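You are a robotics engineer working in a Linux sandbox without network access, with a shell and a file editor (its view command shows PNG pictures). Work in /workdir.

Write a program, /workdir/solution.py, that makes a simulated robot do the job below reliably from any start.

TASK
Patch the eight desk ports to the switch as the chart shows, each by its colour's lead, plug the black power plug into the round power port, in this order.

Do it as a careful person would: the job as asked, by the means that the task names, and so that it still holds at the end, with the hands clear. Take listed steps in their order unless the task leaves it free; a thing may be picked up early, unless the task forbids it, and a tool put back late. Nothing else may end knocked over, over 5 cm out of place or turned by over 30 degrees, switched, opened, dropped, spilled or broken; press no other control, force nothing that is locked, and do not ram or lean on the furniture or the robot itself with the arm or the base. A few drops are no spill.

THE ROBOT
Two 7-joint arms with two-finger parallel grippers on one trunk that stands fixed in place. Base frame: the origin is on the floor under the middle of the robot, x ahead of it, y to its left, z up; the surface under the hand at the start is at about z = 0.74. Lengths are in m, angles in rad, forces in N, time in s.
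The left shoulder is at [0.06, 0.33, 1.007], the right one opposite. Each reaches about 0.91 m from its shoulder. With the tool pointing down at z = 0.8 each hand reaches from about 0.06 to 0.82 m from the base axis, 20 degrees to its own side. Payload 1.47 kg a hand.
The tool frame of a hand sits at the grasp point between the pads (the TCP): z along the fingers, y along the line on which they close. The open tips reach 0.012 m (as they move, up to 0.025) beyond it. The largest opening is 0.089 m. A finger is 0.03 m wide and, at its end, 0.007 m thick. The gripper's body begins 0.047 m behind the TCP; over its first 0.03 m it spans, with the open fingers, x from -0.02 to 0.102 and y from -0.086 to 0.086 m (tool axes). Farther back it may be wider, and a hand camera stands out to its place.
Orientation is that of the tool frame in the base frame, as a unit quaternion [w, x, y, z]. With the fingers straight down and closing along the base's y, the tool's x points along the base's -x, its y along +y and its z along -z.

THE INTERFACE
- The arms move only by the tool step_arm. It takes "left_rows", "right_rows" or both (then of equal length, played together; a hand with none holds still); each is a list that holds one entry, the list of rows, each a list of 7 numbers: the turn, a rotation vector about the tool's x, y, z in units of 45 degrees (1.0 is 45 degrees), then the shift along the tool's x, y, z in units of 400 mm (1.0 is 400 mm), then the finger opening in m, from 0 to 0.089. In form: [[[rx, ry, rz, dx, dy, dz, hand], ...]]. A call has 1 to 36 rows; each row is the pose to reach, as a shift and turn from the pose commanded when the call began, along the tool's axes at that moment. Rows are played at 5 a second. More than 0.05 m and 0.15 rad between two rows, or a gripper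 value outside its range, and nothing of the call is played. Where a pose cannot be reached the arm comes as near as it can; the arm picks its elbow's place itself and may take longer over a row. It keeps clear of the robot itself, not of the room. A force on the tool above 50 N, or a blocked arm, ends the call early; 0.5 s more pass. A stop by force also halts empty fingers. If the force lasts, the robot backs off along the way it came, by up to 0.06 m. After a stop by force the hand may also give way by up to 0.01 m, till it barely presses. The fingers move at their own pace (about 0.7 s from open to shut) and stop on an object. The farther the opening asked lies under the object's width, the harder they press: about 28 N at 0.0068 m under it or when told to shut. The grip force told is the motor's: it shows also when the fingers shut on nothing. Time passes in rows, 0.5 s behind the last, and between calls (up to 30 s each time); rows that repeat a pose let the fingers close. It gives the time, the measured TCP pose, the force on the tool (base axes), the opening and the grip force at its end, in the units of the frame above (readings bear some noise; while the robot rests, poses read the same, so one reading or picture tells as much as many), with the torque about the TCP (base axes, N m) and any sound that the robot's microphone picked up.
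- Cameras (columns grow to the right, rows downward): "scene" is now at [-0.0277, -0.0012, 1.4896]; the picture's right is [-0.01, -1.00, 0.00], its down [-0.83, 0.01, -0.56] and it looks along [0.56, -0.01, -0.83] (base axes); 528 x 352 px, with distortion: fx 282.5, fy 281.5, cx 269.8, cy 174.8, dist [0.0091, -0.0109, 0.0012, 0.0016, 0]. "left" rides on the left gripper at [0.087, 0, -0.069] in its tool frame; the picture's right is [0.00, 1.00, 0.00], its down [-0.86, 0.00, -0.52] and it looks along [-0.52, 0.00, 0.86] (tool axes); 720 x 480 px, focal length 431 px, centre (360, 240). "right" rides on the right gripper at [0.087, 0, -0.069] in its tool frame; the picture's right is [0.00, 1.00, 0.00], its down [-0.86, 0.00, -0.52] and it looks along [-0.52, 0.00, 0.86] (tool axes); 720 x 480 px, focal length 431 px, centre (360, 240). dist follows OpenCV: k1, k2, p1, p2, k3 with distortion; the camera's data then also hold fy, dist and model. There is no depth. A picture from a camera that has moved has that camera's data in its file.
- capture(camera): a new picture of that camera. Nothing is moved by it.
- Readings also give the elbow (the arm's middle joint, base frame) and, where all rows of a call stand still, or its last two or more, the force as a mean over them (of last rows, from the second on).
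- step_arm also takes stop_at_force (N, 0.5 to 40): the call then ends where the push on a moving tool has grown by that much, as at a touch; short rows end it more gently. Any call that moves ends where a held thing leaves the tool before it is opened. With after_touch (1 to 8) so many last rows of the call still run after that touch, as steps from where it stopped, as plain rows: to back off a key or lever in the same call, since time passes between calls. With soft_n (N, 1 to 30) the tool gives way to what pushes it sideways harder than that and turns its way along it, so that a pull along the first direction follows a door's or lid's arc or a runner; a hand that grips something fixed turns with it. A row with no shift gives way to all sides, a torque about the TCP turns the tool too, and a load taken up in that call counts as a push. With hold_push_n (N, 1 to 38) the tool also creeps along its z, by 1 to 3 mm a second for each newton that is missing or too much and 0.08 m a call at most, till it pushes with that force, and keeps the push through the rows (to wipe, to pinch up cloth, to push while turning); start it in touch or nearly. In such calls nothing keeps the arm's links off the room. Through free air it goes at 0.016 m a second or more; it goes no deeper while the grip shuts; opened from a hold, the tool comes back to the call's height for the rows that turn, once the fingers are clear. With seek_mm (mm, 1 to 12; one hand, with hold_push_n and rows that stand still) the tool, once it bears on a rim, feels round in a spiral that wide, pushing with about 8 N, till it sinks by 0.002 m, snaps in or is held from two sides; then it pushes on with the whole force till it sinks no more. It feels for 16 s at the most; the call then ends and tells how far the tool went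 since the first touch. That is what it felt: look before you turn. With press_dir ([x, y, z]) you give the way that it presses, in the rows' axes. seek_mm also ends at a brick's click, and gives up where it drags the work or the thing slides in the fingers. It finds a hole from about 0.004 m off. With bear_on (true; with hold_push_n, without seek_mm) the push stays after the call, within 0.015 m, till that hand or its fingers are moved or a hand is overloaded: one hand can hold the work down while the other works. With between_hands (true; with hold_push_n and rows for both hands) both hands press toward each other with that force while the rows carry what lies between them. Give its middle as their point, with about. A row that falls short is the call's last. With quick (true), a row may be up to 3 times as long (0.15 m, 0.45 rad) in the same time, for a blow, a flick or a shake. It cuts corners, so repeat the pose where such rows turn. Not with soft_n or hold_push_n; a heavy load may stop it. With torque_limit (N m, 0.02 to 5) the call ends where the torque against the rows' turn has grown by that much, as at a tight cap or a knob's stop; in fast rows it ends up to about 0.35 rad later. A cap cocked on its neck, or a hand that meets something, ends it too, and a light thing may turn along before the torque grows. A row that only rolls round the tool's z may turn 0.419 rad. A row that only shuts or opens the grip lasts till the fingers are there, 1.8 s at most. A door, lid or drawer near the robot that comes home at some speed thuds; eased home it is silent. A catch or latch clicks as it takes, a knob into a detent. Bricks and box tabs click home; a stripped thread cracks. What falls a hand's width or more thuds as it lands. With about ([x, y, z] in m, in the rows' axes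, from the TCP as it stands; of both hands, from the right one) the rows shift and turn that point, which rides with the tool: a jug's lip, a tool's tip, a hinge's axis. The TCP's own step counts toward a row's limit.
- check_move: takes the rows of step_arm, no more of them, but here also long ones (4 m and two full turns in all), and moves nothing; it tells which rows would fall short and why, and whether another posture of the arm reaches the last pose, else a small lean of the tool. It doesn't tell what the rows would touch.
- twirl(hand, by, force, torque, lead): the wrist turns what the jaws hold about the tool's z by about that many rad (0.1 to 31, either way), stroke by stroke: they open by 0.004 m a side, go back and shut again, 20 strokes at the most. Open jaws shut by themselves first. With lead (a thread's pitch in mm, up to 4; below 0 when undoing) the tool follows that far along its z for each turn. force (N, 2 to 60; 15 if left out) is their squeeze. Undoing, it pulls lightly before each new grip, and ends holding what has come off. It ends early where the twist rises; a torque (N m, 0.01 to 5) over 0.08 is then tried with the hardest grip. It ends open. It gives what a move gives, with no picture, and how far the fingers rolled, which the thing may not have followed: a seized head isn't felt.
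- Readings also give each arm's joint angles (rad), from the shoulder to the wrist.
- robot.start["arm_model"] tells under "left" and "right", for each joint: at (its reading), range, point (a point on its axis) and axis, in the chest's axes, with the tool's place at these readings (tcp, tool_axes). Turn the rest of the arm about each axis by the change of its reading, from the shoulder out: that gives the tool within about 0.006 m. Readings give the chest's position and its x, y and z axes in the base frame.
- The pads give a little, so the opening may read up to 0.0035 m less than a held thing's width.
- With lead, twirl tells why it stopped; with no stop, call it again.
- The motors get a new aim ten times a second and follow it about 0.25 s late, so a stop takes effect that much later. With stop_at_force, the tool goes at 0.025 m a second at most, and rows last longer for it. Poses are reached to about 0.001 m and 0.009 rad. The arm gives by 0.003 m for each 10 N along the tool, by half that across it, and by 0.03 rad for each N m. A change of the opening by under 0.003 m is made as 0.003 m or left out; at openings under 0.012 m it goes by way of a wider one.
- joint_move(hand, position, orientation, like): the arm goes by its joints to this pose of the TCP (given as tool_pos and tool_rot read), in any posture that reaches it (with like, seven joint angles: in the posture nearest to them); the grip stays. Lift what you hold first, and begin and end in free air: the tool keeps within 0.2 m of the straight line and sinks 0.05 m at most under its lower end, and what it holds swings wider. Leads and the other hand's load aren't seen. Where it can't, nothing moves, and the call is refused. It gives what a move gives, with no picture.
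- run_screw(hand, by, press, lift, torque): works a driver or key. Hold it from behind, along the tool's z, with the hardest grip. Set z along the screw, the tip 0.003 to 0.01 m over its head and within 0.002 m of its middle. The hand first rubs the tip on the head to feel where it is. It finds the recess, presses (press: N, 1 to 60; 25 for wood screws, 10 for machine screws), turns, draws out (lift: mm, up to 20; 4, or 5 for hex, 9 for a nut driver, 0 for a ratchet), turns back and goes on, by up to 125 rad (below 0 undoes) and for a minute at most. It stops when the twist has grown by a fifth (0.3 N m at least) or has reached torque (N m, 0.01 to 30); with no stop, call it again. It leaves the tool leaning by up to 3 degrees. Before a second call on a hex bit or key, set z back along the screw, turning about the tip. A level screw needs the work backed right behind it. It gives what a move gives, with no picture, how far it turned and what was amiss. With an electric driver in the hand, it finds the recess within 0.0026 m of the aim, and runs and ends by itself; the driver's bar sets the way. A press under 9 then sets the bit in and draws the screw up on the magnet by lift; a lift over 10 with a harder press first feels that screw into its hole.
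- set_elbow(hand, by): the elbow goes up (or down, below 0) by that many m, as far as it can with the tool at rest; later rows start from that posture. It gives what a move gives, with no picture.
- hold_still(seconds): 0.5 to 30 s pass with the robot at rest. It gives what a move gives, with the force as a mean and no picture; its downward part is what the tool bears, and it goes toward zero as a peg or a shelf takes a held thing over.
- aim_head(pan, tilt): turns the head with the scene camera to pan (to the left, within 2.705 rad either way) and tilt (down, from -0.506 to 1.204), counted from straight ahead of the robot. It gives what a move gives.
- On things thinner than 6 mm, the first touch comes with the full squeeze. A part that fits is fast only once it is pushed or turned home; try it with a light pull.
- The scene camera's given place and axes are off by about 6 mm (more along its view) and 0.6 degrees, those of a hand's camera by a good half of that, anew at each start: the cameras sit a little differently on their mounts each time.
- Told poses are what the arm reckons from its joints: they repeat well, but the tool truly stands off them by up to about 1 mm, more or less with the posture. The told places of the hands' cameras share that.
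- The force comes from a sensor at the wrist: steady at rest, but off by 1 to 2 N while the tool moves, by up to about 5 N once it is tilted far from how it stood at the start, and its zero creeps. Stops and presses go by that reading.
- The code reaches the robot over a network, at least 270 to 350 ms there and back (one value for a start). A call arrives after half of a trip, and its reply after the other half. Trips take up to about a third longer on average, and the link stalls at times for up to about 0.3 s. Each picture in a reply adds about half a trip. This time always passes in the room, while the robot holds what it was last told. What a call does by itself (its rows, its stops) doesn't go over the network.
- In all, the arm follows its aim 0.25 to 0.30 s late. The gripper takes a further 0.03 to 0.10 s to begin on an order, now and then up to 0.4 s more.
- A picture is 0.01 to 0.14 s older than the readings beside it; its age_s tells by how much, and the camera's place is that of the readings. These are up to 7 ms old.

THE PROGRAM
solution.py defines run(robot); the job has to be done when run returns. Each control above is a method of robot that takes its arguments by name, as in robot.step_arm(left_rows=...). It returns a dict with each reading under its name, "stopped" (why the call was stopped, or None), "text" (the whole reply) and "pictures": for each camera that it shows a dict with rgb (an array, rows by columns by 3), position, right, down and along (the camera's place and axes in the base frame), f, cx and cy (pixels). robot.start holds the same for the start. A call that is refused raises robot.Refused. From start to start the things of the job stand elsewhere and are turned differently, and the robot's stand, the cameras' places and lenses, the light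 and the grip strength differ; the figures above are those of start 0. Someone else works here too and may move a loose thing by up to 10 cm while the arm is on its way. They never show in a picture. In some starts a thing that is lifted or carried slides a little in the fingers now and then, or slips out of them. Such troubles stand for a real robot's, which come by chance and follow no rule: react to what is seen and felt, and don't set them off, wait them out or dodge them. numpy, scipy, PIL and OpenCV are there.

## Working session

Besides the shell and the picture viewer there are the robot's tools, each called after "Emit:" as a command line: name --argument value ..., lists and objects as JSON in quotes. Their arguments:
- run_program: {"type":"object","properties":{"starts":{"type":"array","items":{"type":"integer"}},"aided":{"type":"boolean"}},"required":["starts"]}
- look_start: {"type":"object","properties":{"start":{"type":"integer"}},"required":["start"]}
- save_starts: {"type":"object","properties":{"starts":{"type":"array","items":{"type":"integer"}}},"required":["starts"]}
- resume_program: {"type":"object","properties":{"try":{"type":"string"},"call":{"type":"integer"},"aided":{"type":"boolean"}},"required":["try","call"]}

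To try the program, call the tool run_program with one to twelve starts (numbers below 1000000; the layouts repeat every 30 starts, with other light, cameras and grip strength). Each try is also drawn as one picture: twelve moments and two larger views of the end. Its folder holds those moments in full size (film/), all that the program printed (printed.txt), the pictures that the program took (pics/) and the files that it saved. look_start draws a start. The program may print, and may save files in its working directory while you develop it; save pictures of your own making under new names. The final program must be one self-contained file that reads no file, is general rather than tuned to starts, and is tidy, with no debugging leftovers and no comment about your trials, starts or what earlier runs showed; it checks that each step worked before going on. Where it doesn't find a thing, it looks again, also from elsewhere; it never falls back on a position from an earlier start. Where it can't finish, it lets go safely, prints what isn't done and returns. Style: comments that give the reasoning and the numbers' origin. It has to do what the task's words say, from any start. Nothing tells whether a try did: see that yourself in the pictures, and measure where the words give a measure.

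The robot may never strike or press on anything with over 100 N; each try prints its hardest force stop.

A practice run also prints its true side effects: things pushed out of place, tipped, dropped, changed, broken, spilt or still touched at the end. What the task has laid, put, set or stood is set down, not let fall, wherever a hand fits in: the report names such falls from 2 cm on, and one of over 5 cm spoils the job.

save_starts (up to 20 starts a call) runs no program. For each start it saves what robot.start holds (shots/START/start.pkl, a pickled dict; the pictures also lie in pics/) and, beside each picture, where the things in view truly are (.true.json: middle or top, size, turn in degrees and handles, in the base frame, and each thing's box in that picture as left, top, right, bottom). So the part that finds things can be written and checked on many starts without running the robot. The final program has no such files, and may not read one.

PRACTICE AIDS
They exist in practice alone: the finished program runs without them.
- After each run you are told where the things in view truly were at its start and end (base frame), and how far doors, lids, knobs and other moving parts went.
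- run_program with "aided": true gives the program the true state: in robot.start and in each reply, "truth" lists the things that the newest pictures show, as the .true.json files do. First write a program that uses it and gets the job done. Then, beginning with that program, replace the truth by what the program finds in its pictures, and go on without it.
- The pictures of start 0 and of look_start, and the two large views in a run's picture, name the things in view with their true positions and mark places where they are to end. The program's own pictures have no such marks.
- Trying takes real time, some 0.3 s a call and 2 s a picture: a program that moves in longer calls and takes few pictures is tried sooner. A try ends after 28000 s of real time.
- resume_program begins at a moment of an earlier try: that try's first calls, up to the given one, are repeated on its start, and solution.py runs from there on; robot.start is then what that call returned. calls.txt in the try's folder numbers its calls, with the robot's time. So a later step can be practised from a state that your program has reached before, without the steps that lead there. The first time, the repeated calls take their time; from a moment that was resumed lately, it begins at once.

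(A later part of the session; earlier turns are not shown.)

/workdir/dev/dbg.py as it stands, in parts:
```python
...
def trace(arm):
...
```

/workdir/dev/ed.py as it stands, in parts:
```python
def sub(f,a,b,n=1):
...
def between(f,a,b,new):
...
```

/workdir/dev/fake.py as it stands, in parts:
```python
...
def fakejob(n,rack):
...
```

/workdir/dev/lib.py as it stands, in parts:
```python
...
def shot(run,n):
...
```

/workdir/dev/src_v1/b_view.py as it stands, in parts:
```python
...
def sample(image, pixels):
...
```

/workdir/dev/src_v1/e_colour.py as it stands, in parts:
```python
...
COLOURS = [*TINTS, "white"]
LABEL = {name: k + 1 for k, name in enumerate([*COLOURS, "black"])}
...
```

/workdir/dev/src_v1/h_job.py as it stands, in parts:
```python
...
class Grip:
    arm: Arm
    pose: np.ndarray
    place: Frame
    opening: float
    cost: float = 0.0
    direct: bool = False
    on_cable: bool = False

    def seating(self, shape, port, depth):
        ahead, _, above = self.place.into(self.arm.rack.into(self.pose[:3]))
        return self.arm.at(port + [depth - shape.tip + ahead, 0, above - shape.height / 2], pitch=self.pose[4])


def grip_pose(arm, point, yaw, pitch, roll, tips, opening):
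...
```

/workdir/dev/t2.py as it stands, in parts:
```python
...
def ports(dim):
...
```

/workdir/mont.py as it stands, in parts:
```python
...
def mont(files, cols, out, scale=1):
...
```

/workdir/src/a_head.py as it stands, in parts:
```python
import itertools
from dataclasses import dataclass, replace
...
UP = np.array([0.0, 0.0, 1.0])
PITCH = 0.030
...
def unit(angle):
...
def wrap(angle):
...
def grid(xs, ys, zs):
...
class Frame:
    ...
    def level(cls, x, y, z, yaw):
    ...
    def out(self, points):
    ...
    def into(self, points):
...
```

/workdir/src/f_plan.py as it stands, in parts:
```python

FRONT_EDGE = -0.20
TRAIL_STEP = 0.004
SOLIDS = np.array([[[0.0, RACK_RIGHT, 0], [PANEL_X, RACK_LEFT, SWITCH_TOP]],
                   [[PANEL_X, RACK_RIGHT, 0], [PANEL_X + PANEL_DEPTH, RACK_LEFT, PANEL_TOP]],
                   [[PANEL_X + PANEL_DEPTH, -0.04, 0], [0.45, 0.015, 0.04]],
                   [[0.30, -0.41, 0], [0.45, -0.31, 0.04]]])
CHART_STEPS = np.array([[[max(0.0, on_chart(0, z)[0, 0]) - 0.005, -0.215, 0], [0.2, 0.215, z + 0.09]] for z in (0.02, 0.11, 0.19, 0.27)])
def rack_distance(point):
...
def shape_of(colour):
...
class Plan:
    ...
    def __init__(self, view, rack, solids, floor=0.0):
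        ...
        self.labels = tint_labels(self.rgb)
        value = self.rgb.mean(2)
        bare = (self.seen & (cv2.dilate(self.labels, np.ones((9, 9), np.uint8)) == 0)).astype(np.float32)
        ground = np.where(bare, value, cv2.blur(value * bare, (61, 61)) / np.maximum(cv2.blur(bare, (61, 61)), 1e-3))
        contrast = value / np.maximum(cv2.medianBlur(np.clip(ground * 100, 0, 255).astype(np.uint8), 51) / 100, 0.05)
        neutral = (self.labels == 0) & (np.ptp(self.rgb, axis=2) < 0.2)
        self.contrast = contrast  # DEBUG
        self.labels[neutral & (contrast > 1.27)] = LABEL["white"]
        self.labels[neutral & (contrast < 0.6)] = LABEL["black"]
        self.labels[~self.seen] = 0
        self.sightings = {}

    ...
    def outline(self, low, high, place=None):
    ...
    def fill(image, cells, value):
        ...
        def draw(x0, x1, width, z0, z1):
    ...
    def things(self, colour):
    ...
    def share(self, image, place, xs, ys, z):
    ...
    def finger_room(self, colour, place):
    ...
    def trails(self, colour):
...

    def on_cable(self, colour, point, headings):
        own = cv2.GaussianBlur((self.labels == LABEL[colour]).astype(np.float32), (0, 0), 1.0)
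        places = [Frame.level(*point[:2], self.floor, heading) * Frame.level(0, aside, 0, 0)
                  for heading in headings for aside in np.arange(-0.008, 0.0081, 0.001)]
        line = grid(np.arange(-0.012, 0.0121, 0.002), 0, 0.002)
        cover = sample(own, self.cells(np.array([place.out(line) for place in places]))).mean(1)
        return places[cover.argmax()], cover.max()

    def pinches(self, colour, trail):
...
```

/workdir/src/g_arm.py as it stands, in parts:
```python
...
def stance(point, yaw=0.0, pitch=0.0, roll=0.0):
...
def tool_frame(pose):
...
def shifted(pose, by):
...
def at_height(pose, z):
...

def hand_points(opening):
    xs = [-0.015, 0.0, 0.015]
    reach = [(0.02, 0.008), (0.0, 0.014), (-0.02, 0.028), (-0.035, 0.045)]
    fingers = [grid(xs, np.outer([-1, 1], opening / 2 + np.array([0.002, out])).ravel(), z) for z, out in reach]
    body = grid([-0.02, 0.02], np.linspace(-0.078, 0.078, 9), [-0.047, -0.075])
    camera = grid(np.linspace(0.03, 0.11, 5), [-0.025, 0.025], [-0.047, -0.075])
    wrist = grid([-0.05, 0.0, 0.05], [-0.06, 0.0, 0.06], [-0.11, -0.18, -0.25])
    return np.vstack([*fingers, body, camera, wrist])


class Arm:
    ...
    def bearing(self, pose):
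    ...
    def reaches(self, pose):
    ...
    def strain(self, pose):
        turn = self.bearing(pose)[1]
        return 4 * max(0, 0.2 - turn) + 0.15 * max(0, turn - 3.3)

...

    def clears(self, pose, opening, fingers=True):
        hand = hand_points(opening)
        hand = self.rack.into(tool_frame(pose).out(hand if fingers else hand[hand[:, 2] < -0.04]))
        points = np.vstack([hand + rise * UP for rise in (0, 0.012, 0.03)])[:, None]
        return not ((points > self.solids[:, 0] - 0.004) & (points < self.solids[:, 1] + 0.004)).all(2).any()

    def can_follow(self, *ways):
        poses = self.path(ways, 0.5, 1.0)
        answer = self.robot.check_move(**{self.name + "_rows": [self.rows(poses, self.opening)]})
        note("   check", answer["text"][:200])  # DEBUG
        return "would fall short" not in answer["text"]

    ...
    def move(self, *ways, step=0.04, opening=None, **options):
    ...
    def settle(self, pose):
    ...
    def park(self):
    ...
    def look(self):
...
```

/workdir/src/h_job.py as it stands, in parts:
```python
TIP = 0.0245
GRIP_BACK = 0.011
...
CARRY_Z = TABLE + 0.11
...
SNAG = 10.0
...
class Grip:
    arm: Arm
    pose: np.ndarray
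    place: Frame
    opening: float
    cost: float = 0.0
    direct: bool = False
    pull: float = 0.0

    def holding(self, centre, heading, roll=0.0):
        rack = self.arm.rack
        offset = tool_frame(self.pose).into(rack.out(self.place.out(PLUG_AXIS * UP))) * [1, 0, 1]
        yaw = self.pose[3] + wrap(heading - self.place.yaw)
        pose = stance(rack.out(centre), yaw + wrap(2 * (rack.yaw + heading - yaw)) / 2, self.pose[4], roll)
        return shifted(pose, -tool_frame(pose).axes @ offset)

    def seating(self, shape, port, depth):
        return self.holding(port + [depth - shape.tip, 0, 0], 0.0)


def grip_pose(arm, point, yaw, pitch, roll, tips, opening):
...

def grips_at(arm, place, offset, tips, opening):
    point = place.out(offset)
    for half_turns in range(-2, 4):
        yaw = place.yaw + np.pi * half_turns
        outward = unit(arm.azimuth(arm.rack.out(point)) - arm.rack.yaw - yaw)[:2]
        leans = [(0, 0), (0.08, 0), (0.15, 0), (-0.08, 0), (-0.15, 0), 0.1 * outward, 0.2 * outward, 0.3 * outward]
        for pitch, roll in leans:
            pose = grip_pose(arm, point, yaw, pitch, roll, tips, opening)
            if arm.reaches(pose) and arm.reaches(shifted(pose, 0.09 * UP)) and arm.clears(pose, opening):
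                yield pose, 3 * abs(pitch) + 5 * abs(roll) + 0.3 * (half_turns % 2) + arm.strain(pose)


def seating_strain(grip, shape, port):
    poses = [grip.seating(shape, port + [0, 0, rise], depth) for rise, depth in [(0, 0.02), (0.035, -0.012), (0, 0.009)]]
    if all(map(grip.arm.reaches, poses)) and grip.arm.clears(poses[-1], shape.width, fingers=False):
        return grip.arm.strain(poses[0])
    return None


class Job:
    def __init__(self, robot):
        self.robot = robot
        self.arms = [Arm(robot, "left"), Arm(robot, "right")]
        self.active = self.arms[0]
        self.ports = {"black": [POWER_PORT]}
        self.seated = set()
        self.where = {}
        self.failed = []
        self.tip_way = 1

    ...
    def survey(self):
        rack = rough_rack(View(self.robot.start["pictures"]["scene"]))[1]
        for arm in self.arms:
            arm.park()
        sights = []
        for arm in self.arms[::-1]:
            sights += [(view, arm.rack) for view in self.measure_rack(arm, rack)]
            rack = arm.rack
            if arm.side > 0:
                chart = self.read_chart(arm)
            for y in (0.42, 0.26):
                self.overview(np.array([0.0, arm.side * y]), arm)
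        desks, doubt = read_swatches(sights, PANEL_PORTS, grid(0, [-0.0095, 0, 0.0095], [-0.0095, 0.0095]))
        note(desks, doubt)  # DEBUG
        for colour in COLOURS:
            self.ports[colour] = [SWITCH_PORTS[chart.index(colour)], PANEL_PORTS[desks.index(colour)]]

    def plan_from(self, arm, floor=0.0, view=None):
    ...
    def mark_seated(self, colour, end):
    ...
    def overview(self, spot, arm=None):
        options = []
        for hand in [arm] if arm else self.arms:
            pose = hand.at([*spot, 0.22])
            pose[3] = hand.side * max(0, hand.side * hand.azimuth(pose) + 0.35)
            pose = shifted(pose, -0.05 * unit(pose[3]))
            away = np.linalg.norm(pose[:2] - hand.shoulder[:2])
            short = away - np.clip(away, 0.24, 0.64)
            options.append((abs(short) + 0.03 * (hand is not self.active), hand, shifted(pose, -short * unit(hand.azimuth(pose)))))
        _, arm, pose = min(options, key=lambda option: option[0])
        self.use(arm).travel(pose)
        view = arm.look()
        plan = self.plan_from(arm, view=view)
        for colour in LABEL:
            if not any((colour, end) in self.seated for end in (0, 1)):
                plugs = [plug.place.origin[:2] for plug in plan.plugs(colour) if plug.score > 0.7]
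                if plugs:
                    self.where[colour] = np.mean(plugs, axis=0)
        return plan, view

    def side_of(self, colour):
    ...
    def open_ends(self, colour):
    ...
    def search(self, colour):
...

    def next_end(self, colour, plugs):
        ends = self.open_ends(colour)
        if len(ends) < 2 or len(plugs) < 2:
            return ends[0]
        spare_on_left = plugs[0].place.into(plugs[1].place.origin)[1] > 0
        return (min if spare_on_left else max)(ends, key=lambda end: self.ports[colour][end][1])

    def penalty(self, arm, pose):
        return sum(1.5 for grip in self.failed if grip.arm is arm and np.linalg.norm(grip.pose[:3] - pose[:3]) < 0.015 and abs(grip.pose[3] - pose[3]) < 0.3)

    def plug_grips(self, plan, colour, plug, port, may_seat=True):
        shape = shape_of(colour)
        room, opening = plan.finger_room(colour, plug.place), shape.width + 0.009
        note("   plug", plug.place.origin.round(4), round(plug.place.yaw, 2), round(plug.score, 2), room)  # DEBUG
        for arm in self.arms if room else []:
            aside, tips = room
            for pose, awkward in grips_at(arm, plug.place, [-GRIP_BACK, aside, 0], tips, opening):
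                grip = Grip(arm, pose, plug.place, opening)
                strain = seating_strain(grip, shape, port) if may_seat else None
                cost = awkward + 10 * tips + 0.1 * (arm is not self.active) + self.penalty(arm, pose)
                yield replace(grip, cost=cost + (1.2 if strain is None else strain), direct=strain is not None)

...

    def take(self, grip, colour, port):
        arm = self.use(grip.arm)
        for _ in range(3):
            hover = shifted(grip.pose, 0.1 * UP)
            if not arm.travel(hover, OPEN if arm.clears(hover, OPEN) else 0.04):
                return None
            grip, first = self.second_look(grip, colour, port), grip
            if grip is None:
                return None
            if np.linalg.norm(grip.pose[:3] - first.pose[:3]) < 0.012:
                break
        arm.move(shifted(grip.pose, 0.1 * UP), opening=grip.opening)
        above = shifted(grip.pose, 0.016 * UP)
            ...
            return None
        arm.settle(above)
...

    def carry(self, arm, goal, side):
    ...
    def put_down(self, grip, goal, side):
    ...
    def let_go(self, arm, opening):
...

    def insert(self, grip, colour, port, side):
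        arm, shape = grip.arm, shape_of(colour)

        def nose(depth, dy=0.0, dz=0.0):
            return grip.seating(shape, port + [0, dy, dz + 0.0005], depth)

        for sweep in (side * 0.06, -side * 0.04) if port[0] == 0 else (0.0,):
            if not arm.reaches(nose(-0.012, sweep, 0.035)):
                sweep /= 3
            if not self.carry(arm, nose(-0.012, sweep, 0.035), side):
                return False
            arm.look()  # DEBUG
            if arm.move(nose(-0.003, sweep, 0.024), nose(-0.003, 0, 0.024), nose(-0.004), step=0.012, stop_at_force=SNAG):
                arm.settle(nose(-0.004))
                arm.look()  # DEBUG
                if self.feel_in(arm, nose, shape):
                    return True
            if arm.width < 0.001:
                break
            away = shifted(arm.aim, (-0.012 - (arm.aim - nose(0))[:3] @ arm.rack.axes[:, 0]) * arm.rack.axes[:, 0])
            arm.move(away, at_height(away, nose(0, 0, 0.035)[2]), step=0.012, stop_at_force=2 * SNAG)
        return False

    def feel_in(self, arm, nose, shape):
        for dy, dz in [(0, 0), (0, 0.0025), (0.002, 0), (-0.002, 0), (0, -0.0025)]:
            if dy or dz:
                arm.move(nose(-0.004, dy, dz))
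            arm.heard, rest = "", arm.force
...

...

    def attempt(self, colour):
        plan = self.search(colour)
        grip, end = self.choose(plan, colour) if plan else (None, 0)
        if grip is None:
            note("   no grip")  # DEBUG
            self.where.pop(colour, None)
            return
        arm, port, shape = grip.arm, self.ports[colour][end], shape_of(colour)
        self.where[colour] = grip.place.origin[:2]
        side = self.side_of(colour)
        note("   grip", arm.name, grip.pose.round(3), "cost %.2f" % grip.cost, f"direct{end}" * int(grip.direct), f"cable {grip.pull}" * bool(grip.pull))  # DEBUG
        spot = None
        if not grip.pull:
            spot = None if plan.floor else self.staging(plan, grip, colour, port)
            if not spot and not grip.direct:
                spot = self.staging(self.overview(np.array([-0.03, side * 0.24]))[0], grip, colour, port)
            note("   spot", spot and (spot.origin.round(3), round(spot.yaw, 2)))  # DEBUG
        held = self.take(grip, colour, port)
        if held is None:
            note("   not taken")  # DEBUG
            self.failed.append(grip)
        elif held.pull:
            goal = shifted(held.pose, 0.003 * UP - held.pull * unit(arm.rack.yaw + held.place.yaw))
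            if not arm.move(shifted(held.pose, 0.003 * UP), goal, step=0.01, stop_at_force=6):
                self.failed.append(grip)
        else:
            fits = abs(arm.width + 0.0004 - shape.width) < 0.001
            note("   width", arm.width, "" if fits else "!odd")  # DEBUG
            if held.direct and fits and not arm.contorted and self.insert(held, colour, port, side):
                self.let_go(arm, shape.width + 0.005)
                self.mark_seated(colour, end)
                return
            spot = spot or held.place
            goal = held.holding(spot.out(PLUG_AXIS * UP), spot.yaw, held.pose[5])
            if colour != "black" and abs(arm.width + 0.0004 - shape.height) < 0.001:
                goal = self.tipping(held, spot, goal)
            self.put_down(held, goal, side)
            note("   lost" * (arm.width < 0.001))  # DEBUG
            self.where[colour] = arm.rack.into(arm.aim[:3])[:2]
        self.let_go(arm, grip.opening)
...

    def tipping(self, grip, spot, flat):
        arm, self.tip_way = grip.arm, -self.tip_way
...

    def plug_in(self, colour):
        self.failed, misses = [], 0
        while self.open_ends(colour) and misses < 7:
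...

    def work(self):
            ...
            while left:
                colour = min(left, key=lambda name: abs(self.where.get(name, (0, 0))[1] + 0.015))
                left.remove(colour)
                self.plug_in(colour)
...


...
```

View /workdir/v/a.png

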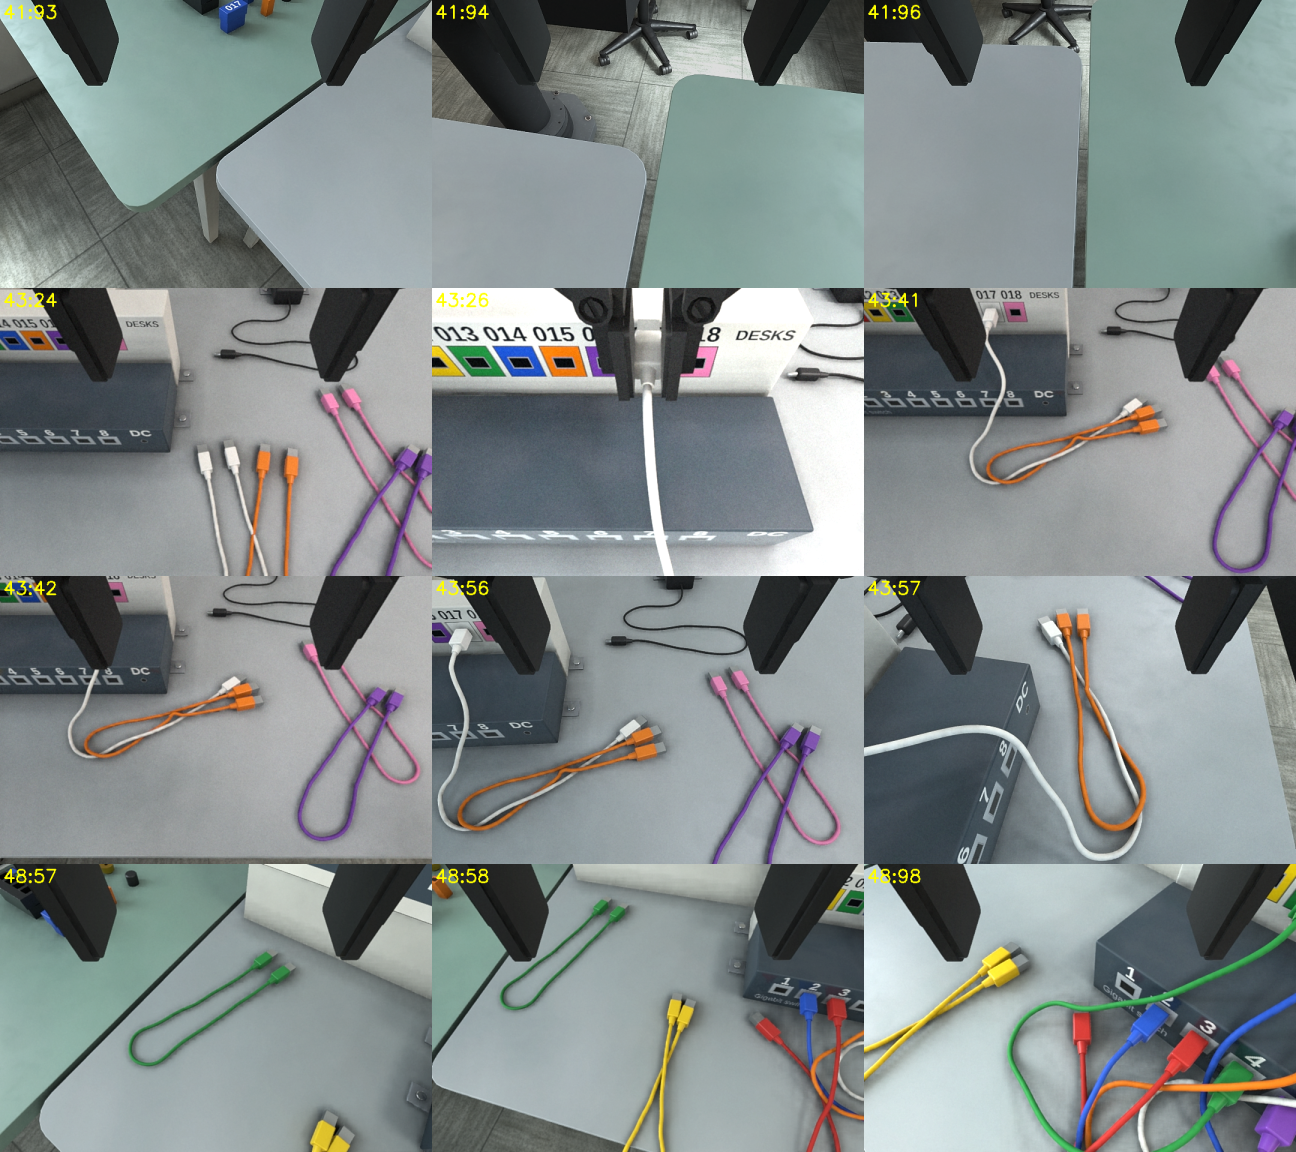

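```bash
cd /workdir && cat > /tmp/e3.py <<'EOF'
exec(open('dev/ed.py').read())
sub('f_plan.py','FRONT_EDGE = -0.20\n','FRONT_EDGE, LEFT_EDGE = -0.20, 0.455\n')
sub('f_plan.py','''        self.labels[neutral & (contrast < 0.6)] = LABEL["black"]''','''        self.labels[neutral & (contrast < 0.6) & (cols * self.CELL + self.CORNER[1] < LEFT_EDGE)] = LABEL["black"]''')
sub('f_plan.py','''    def on_cable(self''','''    def lying_on(self, colour):
        counts = np.zeros(len(LABEL) + 1, int)
        for trail in self.trails(colour):
            cells = self.cells(np.linspace(trail[:-1], trail[1:], 4, endpoint=False)).reshape(-1, 2)
            cols, rows = np.clip(cells.round().astype(int), 0, np.array(self.SIZE[::-1]) - 1).T
            counts += np.bincount(self.labels[rows, cols], minlength=len(counts))
        return [name for name in COLOURS if name != colour and counts[LABEL[name]] >= 3]

    def twin_side(self, colour, plug):
        twins = [other.place for other in self.plugs(colour) if other is not plug]
        if twins:
            ahead = plug.place.axes[:, 0] + twins[0].axes[:, 0]
            return np.sign(np.cross(ahead, twins[0].origin - plug.place.origin)[2])
        own = self.labels == LABEL[colour]
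        left, right = (self.share(own, plug.place, (-0.08, 0.03), ys, 0.002) for ys in [(0.009, 0.06), (-0.06, -0.009)])
        return np.sign(left - right) if abs(left - right) > 0.01 else 0

    def on_cable(self''')
sub('g_arm.py','''    wrist = grid([-0.05, 0.0, 0.05], [-0.06, 0.0, 0.06], [-0.11, -0.18, -0.25])
    return np.vstack([*fingers, body, camera, wrist])''','''    ring = unit(np.arange(0, 2 * np.pi, np.pi / 8))
    wrist = [radius * ring + z * UP for radius, z in [(0.042, -0.08), (0.055, -0.11), (0.065, -0.18), (0.065, -0.25)]]
    return np.vstack([*fingers, body, camera, *wrist])''')
sub('g_arm.py','return 4 * max(0, 0.2 - turn) + 0.15 * max(0, turn - 3.3)','return 4 * max(0, 0.2 - turn) + 0.15 * max(0, turn - 3.3) + max(0, -self.side * pose[1])')
sub('g_arm.py','def hand_points(opening)','@functools.lru_cache\ndef hand_points(opening)')
sub('a_head.py','import itertools','import functools\nimport itertools')
sub('h_job.py','    pull: float = 0.0\n','''    on_cable: bool = False
    twin_side: float = 0.0

    def moved(self, spot):
        point = spot.out(self.place.into(self.arm.rack.into(self.pose[:3])))
        return stance(self.arm.rack.out(point), self.pose[3] + wrap(spot.yaw - self.place.yaw), *self.pose[4:])
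''')
between('h_job.py','def grips_at(','def seating_strain','''LEANS = sorted([(0, 0), (0.08, 0), (-0.08, 0), (0.15, 0), (-0.15, 0)]
               + [tuple(size * unit(way)[:2]) for size in (0.1, 0.2, 0.3) for way in np.arange(8) * np.pi / 4],
               key=lambda lean: 3 * abs(lean[0]) + 5 * abs(lean[1]))


def grips_at(arm, place, offset, tips, opening, choices):
    point = place.out(offset)
    for half_turns in range(-2, 4):
        upright = grip_pose(arm, point, place.yaw + np.pi * half_turns, 0, 0, tips, opening)
        stretch, turn = arm.bearing(upright)
        if stretch < 0.72 and -0.6 < turn < 6.3:
            poses = (grip_pose(arm, point, place.yaw + np.pi * half_turns, *lean, tips, opening) for lean in LEANS)
            usable = (pose for pose in poses if arm.reaches(pose) and arm.reaches(shifted(pose, 0.09 * UP)) and arm.clears(pose, opening))
            for pose in itertools.islice(usable, choices):
                yield pose, 3 * abs(pose[4]) + 5 * abs(pose[5]) + 0.3 * (half_turns % 2) + arm.strain(pose)


''')
sub('h_job.py','''        for colour in LABEL:
            if not any((colour, end) in self.seated for end in (0, 1)):
                plugs = [plug.place.origin[:2] for plug in plan.plugs(colour) if plug.score > 0.7]
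                if plugs:
                    self.where[colour] = np.mean(plugs, axis=0)
        return plan, view''','''        for colour in LABEL:
            if not any((colour, end) in self.seated for end in (0, 1)):
                plugs = [plug.place.origin[:2] for plug in plan.plugs(colour) if plug.score > 0.7]
                if plugs:
                    self.where[colour] = np.mean(plugs, axis=0)
                self.under[colour].update(plan.lying_on(colour))
        return plan, view''')
sub('h_job.py','''            for y in (0.42, 0.26):
                self.overview(np.array([0.0, arm.side * y]), arm)''','''            for x, y in [(0.06, 0.24), (0.06, 0.41), (-0.08, 0.41), (-0.08, 0.22)]:
                self.overview(np.array([x, arm.side * y - 0.015]), arm)''')
sub('h_job.py','        self.failed = []\n','        self.under = {colour: set() for colour in LABEL}\n        self.failed, self.spots = [], []\n')
between('h_job.py','    def next_end(','    def penalty(','''    def next_end(self, colour, twin_side):
        ends = self.open_ends(colour)
        crossing = len(ends) == 2 and twin_side * (self.ports[colour][0][1] - self.ports[colour][1][1]) > 1.5 * PITCH
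        return 1 if crossing else ends[0]

''')
between('h_job.py','    def plug_grips(','    def take(','''    def plug_grips(self, plan, colour, plug, port):
        shape = shape_of(colour)
        room, opening = plan.finger_room(colour, plug.place), shape.width + 0.009
        note("   plug", plug.place.origin.round(4), round(plug.place.yaw, 2), round(plug.score, 2), room)  # DEBUG
        for arm in self.arms if room else []:
            aside, tips = room
            for pose, awkward in grips_at(arm, plug.place, [-GRIP_BACK, aside, 0], tips, opening, 7):
                grip = Grip(arm, pose, plug.place, opening, awkward + 10 * tips + 0.1 * (arm is not self.active) + self.penalty(arm, pose))
                yield replace(grip, cost=grip.cost + 1.2)
                strain = seating_strain(grip, shape, port)
                if strain is not None:
                    yield replace(grip, cost=grip.cost + strain + 10 * abs(pose[5]), direct=True)

    def cable_grips(self, plan, colour, place, trail):
        for pinch, far, crowd in sorted(plan.pinches(colour, trail), key=lambda pinch: 8 * pinch[1] + 15 * pinch[2])[:18:3]:
            for arm in self.arms:
                for pose, awkward in grips_at(arm, pinch, [0, 0, 0], 0.0003, 0.016, 1):
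                    yield Grip(arm, pose, place, 0.016, 2.2 + awkward + 8 * far + 15 * crowd + self.penalty(arm, pose), on_cable=True)

    def options(self, plan, colour):
        plugs, ends, side = plan.plugs(colour), self.open_ends(colour), self.side_of(colour)
        for plug in plugs:
            twin_side = plan.twin_side(colour, plug) if len(ends) == 2 else 0
            port = self.ports[colour][self.next_end(colour, twin_side)]
            outer = min(plugs, key=lambda other: -side * other.place.origin[1]).place.origin
            shadowed = len(plugs) == len(ends) == 2 and outer[0] < 0 and side * (outer[1] - port[1]) < 0.05
            trail = plan.trail(colour, plug.place * Frame.level(shape_of(colour).boot, 0, 0, np.pi))
            for grip in itertools.chain(self.plug_grips(plan, colour, plug, port), self.cable_grips(plan, colour, plug.place, trail)):
                if twin_side == -side:
                    extra = 4.0 if grip.direct else 0.0 if shadowed else 2.0
                else:
                    extra = 2.0 * shadowed
                yield replace(grip, cost=grip.cost + extra, twin_side=twin_side)
        taken = [plan.cells(port - [0.033, 0, 0]) for end, port in enumerate(self.ports[colour]) if end not in ends]
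        taken += [plan.cells(plug.place.origin) for plug in plugs]
        for trail in [way for trail in plan.trails(colour) for way in (trail, trail[::-1])] if len(plugs) < len(ends) else []:
            doubt = 0.5 + 8 * rack_distance(trail[0]) + 3 * any(np.linalg.norm(plan.cells(trail[0]) - cell) < 18 for cell in taken)
            place = Frame.level(*trail[0, :2], plan.floor, np.arctan2(*(trail[0] - trail[5])[1::-1]))
            for grip in self.cable_grips(plan, colour, place, trail):
                yield replace(grip, cost=grip.cost + doubt)

    def staging(self, plan, grip, colour, port):
        arm, side, start = grip.arm, self.side_of(colour), grip.place.origin
        others = ((plan.things(colour) > 0) & (plan.labels != LABEL[colour]) | ~plan.seen).astype(np.uint8)
        twins = [plug.place for plug in plan.plugs(colour) if np.linalg.norm(plug.place.origin - start) > 0.008]
        for twin in twins:
            plan.fill(others, plan.outline([-0.02, -0.007, 0], [0.023, 0.007, 0.012], twin), 1)
        room = ndimage.distance_transform_edt(others == 0).astype(np.float32) * plan.CELL
        x, y, turn = grid(np.arange(-0.11, 0.1, 0.015), np.arange(-0.45, 0.44, 0.015), [0, -0.4, 0.4, -0.8, 0.8]).T
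        spots, heading = np.c_[x, y, 0 * x], grip.place.yaw + turn
        free = np.min([sample(room, plan.cells(spots + ahead * unit(heading))) for ahead in (-0.04, -0.01, 0.02)], axis=0)
        cost = (np.linalg.norm(spots - start, axis=1) + 0.7 * np.hypot(x + 0.03, y - side * 0.26) + 0.1 * np.abs(turn)
                + 3 * np.maximum(0, 0.04 - free) + 2 * np.maximum(0, 0.2 - np.abs(y + 0.015)))
        for used in self.spots + ([] if grip.direct else [start]):
            cost += 10 * np.maximum(0, 0.05 - np.linalg.norm(spots - used, axis=1))
        for twin in twins:
            cost += 10 * np.maximum(0, 0.025 + grip.twin_side * twin.into(spots)[:, 1]) * abs(grip.twin_side)
        seated = [at for end, at in enumerate(self.ports[colour]) if end not in self.open_ends(colour)]
        if seated:
            free[np.linalg.norm(spots - seated[0] + [0.05, 0, 0], axis=1) > 0.33] = 0
        elif colour != "black":
            tail = spots - 0.12 * unit(heading)
            free[(tail[:, 0] < FRONT_EDGE) | (tail[:, 1] > LEFT_EDGE)] = 0
        home = Frame.level(0, 0, 0, 0)
        inserting = [hand for hand in self.arms for pitch in (0, 0.08, 0.15) if seating_strain(
            Grip(hand, grip_pose(hand, [-GRIP_BACK, 0, 0], 0, pitch, 0, 0.0025, 0), home, 0), shape_of(colour), port) is not None]
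        apart = np.linalg.norm(spots[:, None] - np.clip(spots[:, None], arm.solids[:, 0], arm.solids[:, 1]), axis=2)
        roomy = (apart > np.where(arm.solids[:, 1, 2] > 0.1, 0.125, 0.04)).all(1)
        handy = np.any([np.abs(np.linalg.norm((arm.rack.out(spots) - hand.shoulder)[:, :2], axis=1) - 0.455) < 0.185 for hand in inserting], axis=0)
        for k in sorted(np.flatnonzero((free > 0.02) & roomy & handy), key=cost.__getitem__)[:300]:
            spot = Frame.level(*spots[k], heading[k])
            goal = grip.moved(spot)
            way = np.linspace(goal, grip.pose, 5 if grip.on_cable else 1, endpoint=False)
            if arm.rack.into(goal[:3])[0] > FRONT_EDGE + 0.01 and all(arm.reaches(pose) and arm.clears(pose, grip.opening) for pose in way):
                return spot
        return None

    def choose(self, plan, colour):
        options = sorted(self.options(plan, colour), key=lambda grip: grip.cost)
        plans = [] if plan.floor else [plan]
        for rank, grip in enumerate(options[:25]):
            end = self.next_end(colour, grip.twin_side)
            for wider in (False, True):
                if wider and len(plans) < 2 and not grip.direct:
                    plans.append(self.overview(np.array([-0.03, self.side_of(colour) * 0.28]))[0])
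                spot = next(filter(None, (self.staging(seen, grip, colour, self.ports[colour][end]) for seen in plans[-1 if wider else 0:])), None)
                if spot or grip.direct:
                    return grip, end, spot or grip.place
        return None, None, None

    def second_look(self, grip, colour, port):
        arm = grip.arm
        plan = self.plan_from(arm, grip.place.origin[2])
        if grip.on_cable:
            tips = arm.rack.into(tool_frame(grip.pose).out([0, 0, TIP]))
            heading = grip.pose[3] - arm.rack.yaw
            pinch, cover = plan.on_cable(colour, tips, heading + np.arange(-0.3, 0.31, 0.1))
            change = np.r_[(arm.rack.axes @ (pinch.origin - tips))[:2], 0, wrap(pinch.yaw - heading), 0, 0]
            return replace(grip, pose=grip.pose + change) if cover > 0.45 else None
        options = [(np.linalg.norm(new.pose[:3] - grip.pose[:3]) + 0.05 * np.abs(new.pose[3:] - grip.pose[3:]).sum(), new)
                   for plug in plan.plugs(colour) for new in self.plug_grips(plan, colour, plug, port)
                   if new.arm is arm and (grip.direct or not new.direct)]
        change, new = min(options, key=lambda option: option[0] + 0.004 * option[1].cost, default=(1, None))
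        return new if change < 0.03 else None

''')
between('h_job.py','    def insert(','    def feel_in(','''    def insert(self, grip, colour, port, side):
        arm, shape = grip.arm, shape_of(colour)

        def nose(depth, dy=0.0, dz=0.0):
            return grip.seating(shape, port + [0, dy, dz + 0.0005], depth)

        if not arm.can_follow(at_height(arm.aim, CARRY_Z), nose(-0.012, 0, 0.035), nose(0), nose(0.015)):
            return False
        for sweep in (side * 0.06, -side * 0.04) if port[0] == 0 else (0.0,):
            if not arm.reaches(nose(-0.012, sweep, 0.035)):
                sweep /= 3
            if not self.carry(arm, nose(-0.012, sweep, 0.035), side):
                return False
            arm.look()  # DEBUG
            ways = [nose(-0.003, sweep, 0.024), nose(-0.003, 0, 0.024)] if sweep else [nose(-0.01)]
            if arm.move(*ways, nose(-0.004), step=0.012, stop_at_force=SNAG):
                arm.settle(nose(-0.004))
                arm.look()  # DEBUG
                if self.feel_in(arm, nose, shape):
                    return True
            if arm.width < 0.001:
                break
            away = shifted(arm.aim, (-0.012 - (arm.aim - nose(0))[:3] @ arm.rack.axes[:, 0]) * arm.rack.axes[:, 0])
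            arm.move(away, at_height(away, nose(0, 0, 0.035)[2]), step=0.012, stop_at_force=2 * SNAG)
        return False

''')
between('h_job.py','    def attempt(','    def tipping(','''    def attempt(self, colour):
        plan = self.search(colour)
        if plan and plan.plugs(colour):
            self.where[colour] = np.mean([plug.place.origin[:2] for plug in plan.plugs(colour)], axis=0)
        grip, end, spot = self.choose(plan, colour) if plan else (None, None, None)
        if grip is None:
            note("   no grip")  # DEBUG
            self.where.pop(colour, None)
            return
        arm, port, shape, side = grip.arm, self.ports[colour][end], shape_of(colour), self.side_of(colour)
        note("   grip", arm.name, grip.pose.round(3), "cost %.2f" % grip.cost, f"direct{end}" * int(grip.direct), "cable" * int(grip.on_cable), "outer" * int(grip.twin_side == -side))  # DEBUG
        note("   spot", spot.origin.round(3), round(spot.yaw, 2))  # DEBUG
        held = self.take(grip, colour, port)
        if held is None:
            note("   not taken")  # DEBUG
            self.failed.append(grip)
        elif held.on_cable:
            if not arm.move(*(shifted(pose, 0.005 * UP) for pose in (held.pose, held.moved(spot))), step=0.01, stop_at_force=6):
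                self.failed.append(grip)
        else:
            fits = abs(arm.width + 0.0002 - shape.width) < 0.0012
            note("   width", arm.width, "" if fits else "!odd")  # DEBUG
            if held.direct and fits and self.insert(held, colour, port, side):
                self.let_go(arm, shape.width + 0.005)
                self.mark_seated(colour, end)
                return
            goal = held.moved(spot)
            if colour != "black" and arm.width < shape.width - 0.001:
                goal = self.tipping(held, spot, goal)
            self.put_down(held, goal, side)
            note("   lost" * (arm.width < 0.001))  # DEBUG
        if held:
            self.spots.append(spot.origin)
            self.where[colour] = arm.rack.into(arm.aim[:3])[:2]
        self.let_go(arm, grip.opening)
        if arm.contorted:
            arm.park()

''')
sub('h_job.py','        self.failed, misses = [], 0','        self.failed, self.spots, misses = [], [], 0')
sub('h_job.py','''                colour = min(left, key=lambda name: abs(self.where.get(name, (0, 0))[1] + 0.015))
''','''                colour = min(left, key=lambda name: np.linalg.norm(self.where.get(name, (0.15, 0.2)) - np.array([-0.06, -0.015]))
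                             + 0.5 * len(self.under[name] & set(left)))
                note("order", colour, {k: sorted(v) for k, v in self.under.items() if v and k in left})  # DEBUG
''')
EOF
python3 /tmp/e3.py && cat > dev/t9.py <<'EOF'
exec(open('dev/fake.py').read())
def note(*a): pass
for run,n,c,seated in [('015_start34',29,'yellow',0),('015_start34',55,'white',0),('015_start36',44,'red',0),('015_start36',88,'purple',1),('015_start39',13,'yellow',0),('015_start39',17,'yellow',1),('015_start39',25,'yellow',1),('015_start34',110,'black',0),('015_start40',41,'green',0),('015_start38',21,'blue',0),('016_start44',32,'white',0),('016_start49',45,'blue',0),('016_start49',57,'blue',1),('016_start43',21,'yellow',0),('016_start43',42,'white',2),('016_start43',56,'orange',0),('016_start48',63,'red',1),('016_start48',13,'yellow',0),('016_start53',20,'white',2)]:
    d=shot(run,n); rack=d['frame']; j=fakejob(int(run[-2:]),rack)
    if seated: j.mark_seated(c,seated-1)
    plan=Plan(d['view'],rack,j.arms[0].solids)
    j.where[c]=np.mean([p.place.origin[:2] for p in plan.plugs(c)],0) if plan.plugs(c) else rack.into(d['pose'][:3])[:2]
    j.overview=lambda spot:(plan,None)
    t=time.time(); g,end,sp=j.choose(plan,c); t1=time.time()
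    print(run[-2:],n,c,end,len(plan.plugs(c)),g and (g.arm.name,g.place.origin[:2].round(2),rack.into(g.pose[:3])[:2].round(2),g.pose[3:].round(2),round(float(g.cost),2),'D'*g.direct+'C'*g.on_cable,float(g.twin_side)),sp and (sp.origin[:2],round(float(sp.yaw),2)),'t',round(t1-t,1))
EOF
python3 dev/t9.py | sed 's/array//g; s/  */ /g'
cat > dev/t13.py <<'EOF'
exec(open('dev/lib.py').read())
for s in [41,42,43,44,45,46,48,49,50,51,52,53]:
    run=f'016_start{s}'; under={}
    txt=open(f'runs/{run}/trace.txt').read().split('== ')[0]
    import re
    for n in map(int,re.findall(r'shot (\d+)',txt)):
        d=shot(run,n)
        if d['frame'] is None or abs(d['pose'][4])>0.1 or d['pose'][2]<0.93: continue
        plan=Plan(d['view'],d['frame'],np.vstack([SOLIDS,CHART_STEPS+[0.18,0.235,0]]))
        for c in COLOURS:
            for o in plan.lying_on(c): under.setdefault(o+'>'+c,[]).append(n)
    print(s,under)
EOF
python3 dev/t13.py
```

```text
34 29 yellow 0 2 ('right', ([-0.03, 0.17]), ([-0.07, 0.17]), ([-0.07, 0. , 0. ]), 2.4, 'C', 1.0) (([-0.08, 0.15]), -0.1) t 0.6
34 55 white 0 0 ('right', ([ 0.13, -0.21]), ([ 0.11, -0.22]), ([-5.9, 0.2, 0. ]), 4.18, 'C', 0.0) (([ 0.025, -0.27 ]), 0.47) t 0.2
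36 44 red 0 2 ('left', ([-0.06, 0.38]), ([-0.1 , 0.38]), ([3.35, 0. , 0. ]), 2.61, 'C', 1.0) (([-0.05, 0.33]), 0.19) t 0.2
36 88 purple 1 0 ('right', ([-0.19, -0.06]), ([-0.18, -0.05]), ([-2.56, 0. , 0. ]), 4.5, 'C', 0.0) (([-0.065, -0.225]), -2.67) t 0.3
39 13 yellow 0 2 ('left', ([-0.05, 0.09]), ([-0.06, 0.1 ]), ([2.79, 0. , 0. ]), 1.52, '', -1.0) (([-0.08 , 0.165]), -0.35) t 0.7
39 17 yellow 1 1 ('left', ([-0.03, 0.09]), ([-0.11, 0.14]), ([2.71, 0. , 0. ]), 3.11, 'C', 0.0) (([-0.095, 0.18 ]), -0.61) t 0.2
39 25 yellow 1 0 ('left', ([-0.02, 0.11]), ([-0.07, 0.24]), ([5.39, 0. , 0. ]), 4.24, 'C', 0.0) (([-0.08, 0.15]), -1.34) t 0.2
34 110 black 0 1 ('right', ([ 0.12, -0.26]), ([ 0.13, -0.28]), ([-1.27, -0.3 , 0. ]), 1.33, 'D', 0.0) (([ 0.085, -0.3 ]), 1.87) t 0.1
40 41 green 0 2 ('left', ([0.16, 0.35]), ([0.14, 0.35]), ([6.16, 0.15, 0. ]), 2.08, '', 1.0) (([0.04 , 0.435]), -0.12) t 0.3
38 21 blue 1 2 ('left', ([0.14, 0.24]), ([0.12, 0.24]), ([ 0.55, 0.14, -0.14]), 2.57, 'D', 1.0) (([0.137, 0.241]), 0.55) t 1.0
44 32 white 0 2 ('left', ([ 0.2 , -0.18]), ([ 0.19, -0.18]), ([2.64, 0.08, 0. ]), 0.64, 'D', -1.0) (([ 0.197, -0.182]), -0.5) t 0.9
49 45 blue 0 1 ('left', ([0. , 0.24]), ([-0.01, 0.23]), ([0.4, 0. , 0. ]), 3.25, '', -1.0) (([-0.02 , 0.285]), 0.4) t 0.6
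49 57 blue 1 0 ('left', ([0. , 0.15]), ([-0.08, 0.1 ]), ([0.4, 0. , 0. ]), 5.71, 'C', 0.0) (([-0.02, 0.27]), 0.34) t 0.1
43 21 yellow None 2 None None t 0.4
43 42 white 0 0 ('left', ([-0.01, -0.06]), ([-0.03, -0.05]), ([-0.29, 0. , 0. ]), 2.99, 'C', 0.0) (([-0.095, -0.225]), -0.18) t 0.2
43 56 orange 1 2 ('right', ([ 0. , -0.28]), ([-0.04, -0.12]), ([-1.34, 0. , 0. ]), 3.29, 'C', -1.0) (([ 0.055, -0.33 ]), -0.8) t 0.6
48 63 red 1 1 ('left', ([-0.03, 0.11]), ([-0.04, 0.1 ]), ([0.77, 0.08, 0. ]), 0.27, 'D', 0.0) (([-0.05, 0.15]), 0.77) t 0.5
48 13 yellow 0 2 ('left', ([-0.03, 0.14]), ([-0.04, 0.14]), ([2.64, 0. , 0. ]), 0.36, 'D', 1.0) (([-0.08 , 0.135]), -0.5) t 0.5
53 20 white None 1 None None t 0.4
41 {'white>orange': [4, 5], 'pink>purple': [4, 5], 'orange>white': [4, 5], 'purple>pink': [5], 'blue>red': [11, 12], 'purple>red': [11, 12], 'pink>red': [11, 12], 'red>blue': [11, 12], 'purple>blue': [11, 12], 'pink>blue': [11, 12], 'orange>red': [12], 'green>red': [12]}
42 {}
43 {'purple>pink': [4, 5], 'blue>red': [12], 'purple>red': [12], 'pink>red': [12]}
44 {'red>green': [10, 11], 'orange>green': [10, 11]}
45 {'pink>purple': [4, 5], 'orange>red': [11, 12], 'green>red': [11, 12], 'red>blue': [11, 12], 'green>blue': [11, 12], 'yellow>red': [12], 'blue>red': [12]}
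46 {'blue>red': [12], 'pink>red': [12]}
48 {'red>blue': [11, 12], 'red>green': [12], 'orange>green': [12], 'yellow>green': [12], 'purple>blue': [12], 'pink>blue': [12]}
49 {'orange>yellow': [12], 'blue>yellow': [12], 'yellow>blue': [12]}
50 {'red>pink': [5], 'red>blue': [11, 12], 'pink>blue': [12]}
51 {'red>blue': [11, 12], 'purple>blue': [11, 12], 'pink>blue': [12]}
52 {'red>blue': [11, 12], 'purple>blue': [11, 12], 'pink>blue': [11, 12]}
53 {'pink>purple': [4, 5], 'purple>pink': [4, 5], 'yellow>blue': [12]}
```

```bash
cd /workdir && grep -c "def " src/h_job.py && grep -n "def lying_on" -A8 src/f_plan.py && cat > dev/t14.py <<'EOF'
exec(open('dev/lib.py').read())
ims=[]
for s,n in [(41,5),(41,12),(45,12),(49,12),(53,5),(43,5)]:
    d=shot(f'016_start{s}',n); plan=Plan(d['view'],d['frame'],np.vstack([SOLIDS,CHART_STEPS+[0.18,0.235,0]]))
    a=draw(plan,[],crop=False); b=draw(plan,[],labels=True,crop=False)
    c=(plan.SIZE[1]-int((0.66+(0.3 if n>8 else -0.32))*1000))
    ims.append(np.hstack([a[120:440,c-130:c+130],b[120:440,c-130:c+130]]))
mont(ims,3,'v/a.png',0.9)
EOF
python3 dev/t14.py
```

```text
38
178:    def lying_on(self, colour):
179-        counts = np.zeros(len(LABEL) + 1, int)
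180-        for trail in self.trails(colour):
181-            cells = self.cells(np.linspace(trail[:-1], trail[1:], 4, endpoint=False)).reshape(-1, 2)
182-            cols, rows = np.clip(cells.round().astype(int), 0, np.array(self.SIZE[::-1]) - 1).T
183-            counts += np.bincount(self.labels[rows, cols], minlength=len(counts))
184-        return [name for name in COLOURS if name != colour and counts[LABEL[name]] >= 3]
185-
186-    def twin_side(self, colour, plug):
```

View /workdir/v/a.png

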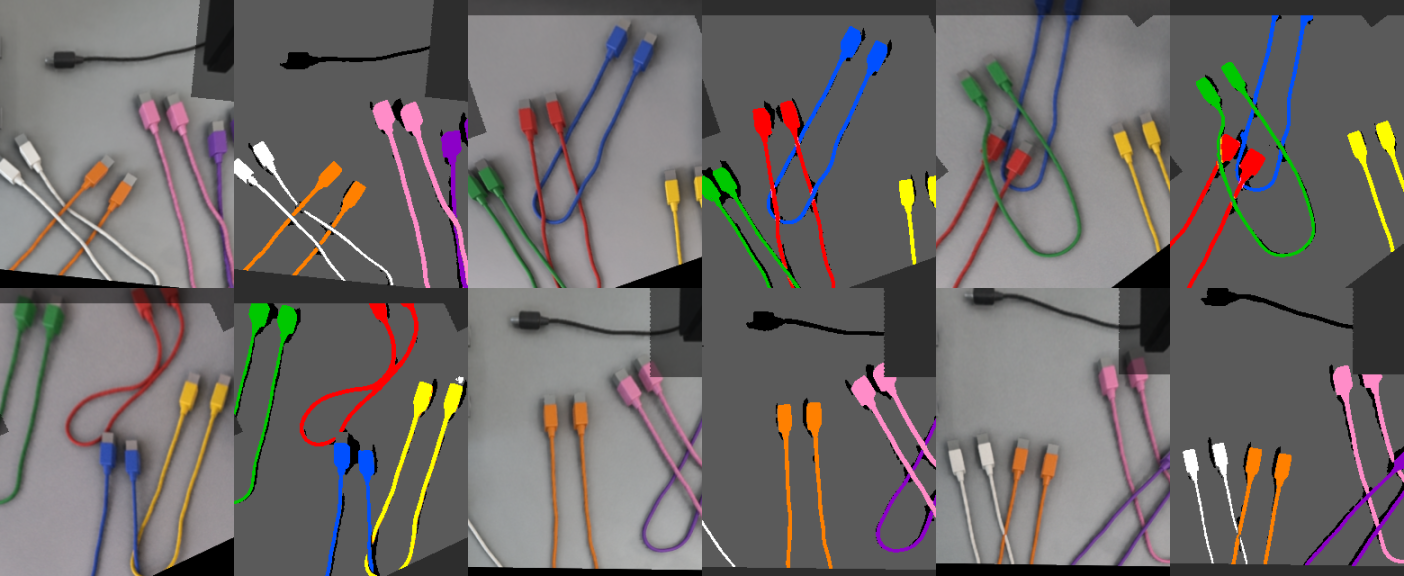

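```bash
cd /workdir && cat > /tmp/e4.py <<'EOF'
exec(open('dev/ed.py').read())
between('f_plan.py','    def lying_on(','    def twin_side(','''    def lying_on(self, colour):
        trails = self.trails(colour)
        if not trails:
            return {}
        cells = self.cells(np.vstack([np.linspace(trail[:-1], trail[1:], 4, endpoint=False).reshape(-1, 3) for trail in trails]))
        masks = {name: cv2.morphologyEx((self.labels == LABEL[name]).astype(np.float32), cv2.MORPH_OPEN, np.ones((2, 2))) for name in COLOURS}
        return {name: sample(mask, cells).sum() for name, mask in masks.items() if name != colour}

''')
sub('h_job.py','''                self.under[colour].update(plan.lying_on(colour))''','''                for other, length in plan.lying_on(colour).items():
                    self.over[other, colour] = max(self.over[other, colour], length)''')
sub('h_job.py','        self.under = {colour: set() for colour in LABEL}\n','        self.over = collections.Counter()\n')
sub('a_head.py','import functools','import collections\nimport functools')
sub('h_job.py','''                             + 0.5 * len(self.under[name] & set(left)))
                note("order", colour, {k: sorted(v) for k, v in self.under.items() if v and k in left})  # DEBUG
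''','''                             + 0.5 * sum(self.over[other, name] > self.over[name, other] + 2.5 for other in left))
                note("order", colour, {k: round(float(v)) for k, v in self.over.items() if v > 2 and k[0] in left and k[1] in left})  # DEBUG
''')
between('h_job.py','        taken = [plan.cells(port','    def staging(','''        anchors = [plan.cells(port - [0.033, 0, 0]) for end, port in enumerate(self.ports[colour]) if end not in ends]
        for trail in [way for trail in plan.trails(colour) for way in (trail, trail[::-1])]:
            place = Frame.level(*trail[0, :2], plan.floor, np.arctan2(*(trail[0] - trail[5])[1::-1]))
            nearest = min([np.linalg.norm(plug.place.origin - place.origin) for plug in plugs], default=1.0)
            if nearest > 0.03:
                doubt = 0.5 + 8 * (nearest if len(plugs) >= len(ends) else rack_distance(trail[0]))
                doubt += 3 * any(np.linalg.norm(plan.cells(trail[0]) - cell) < 18 for cell in anchors)
                for grip in self.cable_grips(plan, colour, place, trail):
                    yield replace(grip, cost=grip.cost + doubt)

''')
between('g_arm.py','    def clears(','    def can_follow(','''    def clears(self, pose, opening, between_plugs=False):
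        hand = hand_points(opening)
        points = self.rack.into(tool_frame(pose).out(hand))[:, None] + np.array([0, 0.012, 0.03])[:, None, None, None] * UP
        inside = ((points > self.solids[:, 0] - 0.004) & (points < self.solids[:, 1] + 0.004)).all(-1).any(0)
        if between_plugs:
            inside[hand[:, 2] > -0.04, len(SOLIDS) + len(CHART_STEPS):] = False
        return not inside.any()

''')
sub('h_job.py','shape.width, fingers=False)','shape.width, between_plugs=True)')
EOF
python3 /tmp/e4.py && python3 dev/t9.py | sed 's/array//g; s/  */ /g' | grep -E "^(34|53|43|49)"
python3 - <<'EOF'
s=open('/workdir/dev/t13.py').read()
s=s.replace("for o in plan.lying_on(c): under.setdefault(o+'>'+c,[]).append(n)","for o,v in plan.lying_on(c).items():\n                if v>1.5: under[o+'>'+c]=max(under.get(o+'>'+c,0),round(float(v)))")
exec(s)
EOF
```

```text
34 29 yellow 0 2 ('right', ([-0.03, 0.17]), ([-0.07, 0.17]), ([-0.07, 0. , 0. ]), 2.4, 'C', 1.0) (([-0.08, 0.15]), -0.1) t 0.7
34 55 white 0 0 ('right', ([ 0.13, -0.21]), ([ 0.11, -0.22]), ([-5.9, 0.2, 0. ]), 4.18, 'C', 0.0) (([ 0.025, -0.27 ]), 0.47) t 0.2
34 110 black 0 1 ('right', ([ 0.12, -0.26]), ([ 0.13, -0.28]), ([-1.27, -0.3 , 0. ]), 1.33, 'D', 0.0) (([ 0.085, -0.3 ]), 1.87) t 0.4
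49 45 blue 0 1 ('left', ([0. , 0.24]), ([-0.01, 0.23]), ([0.4, 0. , 0. ]), 3.25, '', -1.0) (([-0.02 , 0.285]), 0.4) t 0.6
49 57 blue 1 0 ('left', ([0. , 0.15]), ([-0.08, 0.1 ]), ([0.4, 0. , 0. ]), 5.71, 'C', 0.0) (([-0.02, 0.27]), 0.34) t 0.1
43 21 yellow 0 2 ('left', ([-0.2, 0.4]), ([-0.18, 0.37]), ([2.18, 0. , 0. ]), 4.33, 'C', 0.0) (([-0.11 , 0.195]), 2.27) t 0.5
43 42 white 0 0 ('left', ([-0.01, -0.06]), ([-0.03, -0.05]), ([-0.29, 0. , 0. ]), 2.99, 'C', 0.0) (([-0.095, -0.225]), -0.18) t 0.2
43 56 orange 1 2 ('right', ([ 0. , -0.28]), ([-0.04, -0.12]), ([-1.34, 0. , 0. ]), 3.29, 'C', -1.0) (([ 0.055, -0.33 ]), -0.8) t 0.8
53 20 white 0 1 ('left', ([-0.01, -0.02]), ([-0.06, -0. ]), ([-0.09, 0. , 0. ]), 4.6, 'C', 0.0) (([-0.035, -0.225]), -0.19) t 0.6
41 {'white>orange': 20, 'pink>purple': 32, 'orange>white': 15, 'purple>pink': 21, 'blue>red': 14, 'red>blue': 64, 'green>red': 38}
42 {}
43 {'purple>pink': 151, 'orange>white': 3, 'blue>red': 6}
44 {'red>green': 32}
45 {'pink>purple': 25, 'green>red': 23, 'red>blue': 5, 'green>blue': 13, 'blue>red': 10}
46 {'blue>red': 6}
48 {'red>blue': 32, 'red>green': 31}
49 {'blue>yellow': 30, 'yellow>blue': 10}
50 {'red>blue': 9, 'orange>red': 4}
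51 {'red>blue': 21}
52 {'red>blue': 23}
53 {'pink>purple': 105, 'purple>pink': 17, 'yellow>blue': 12}
```

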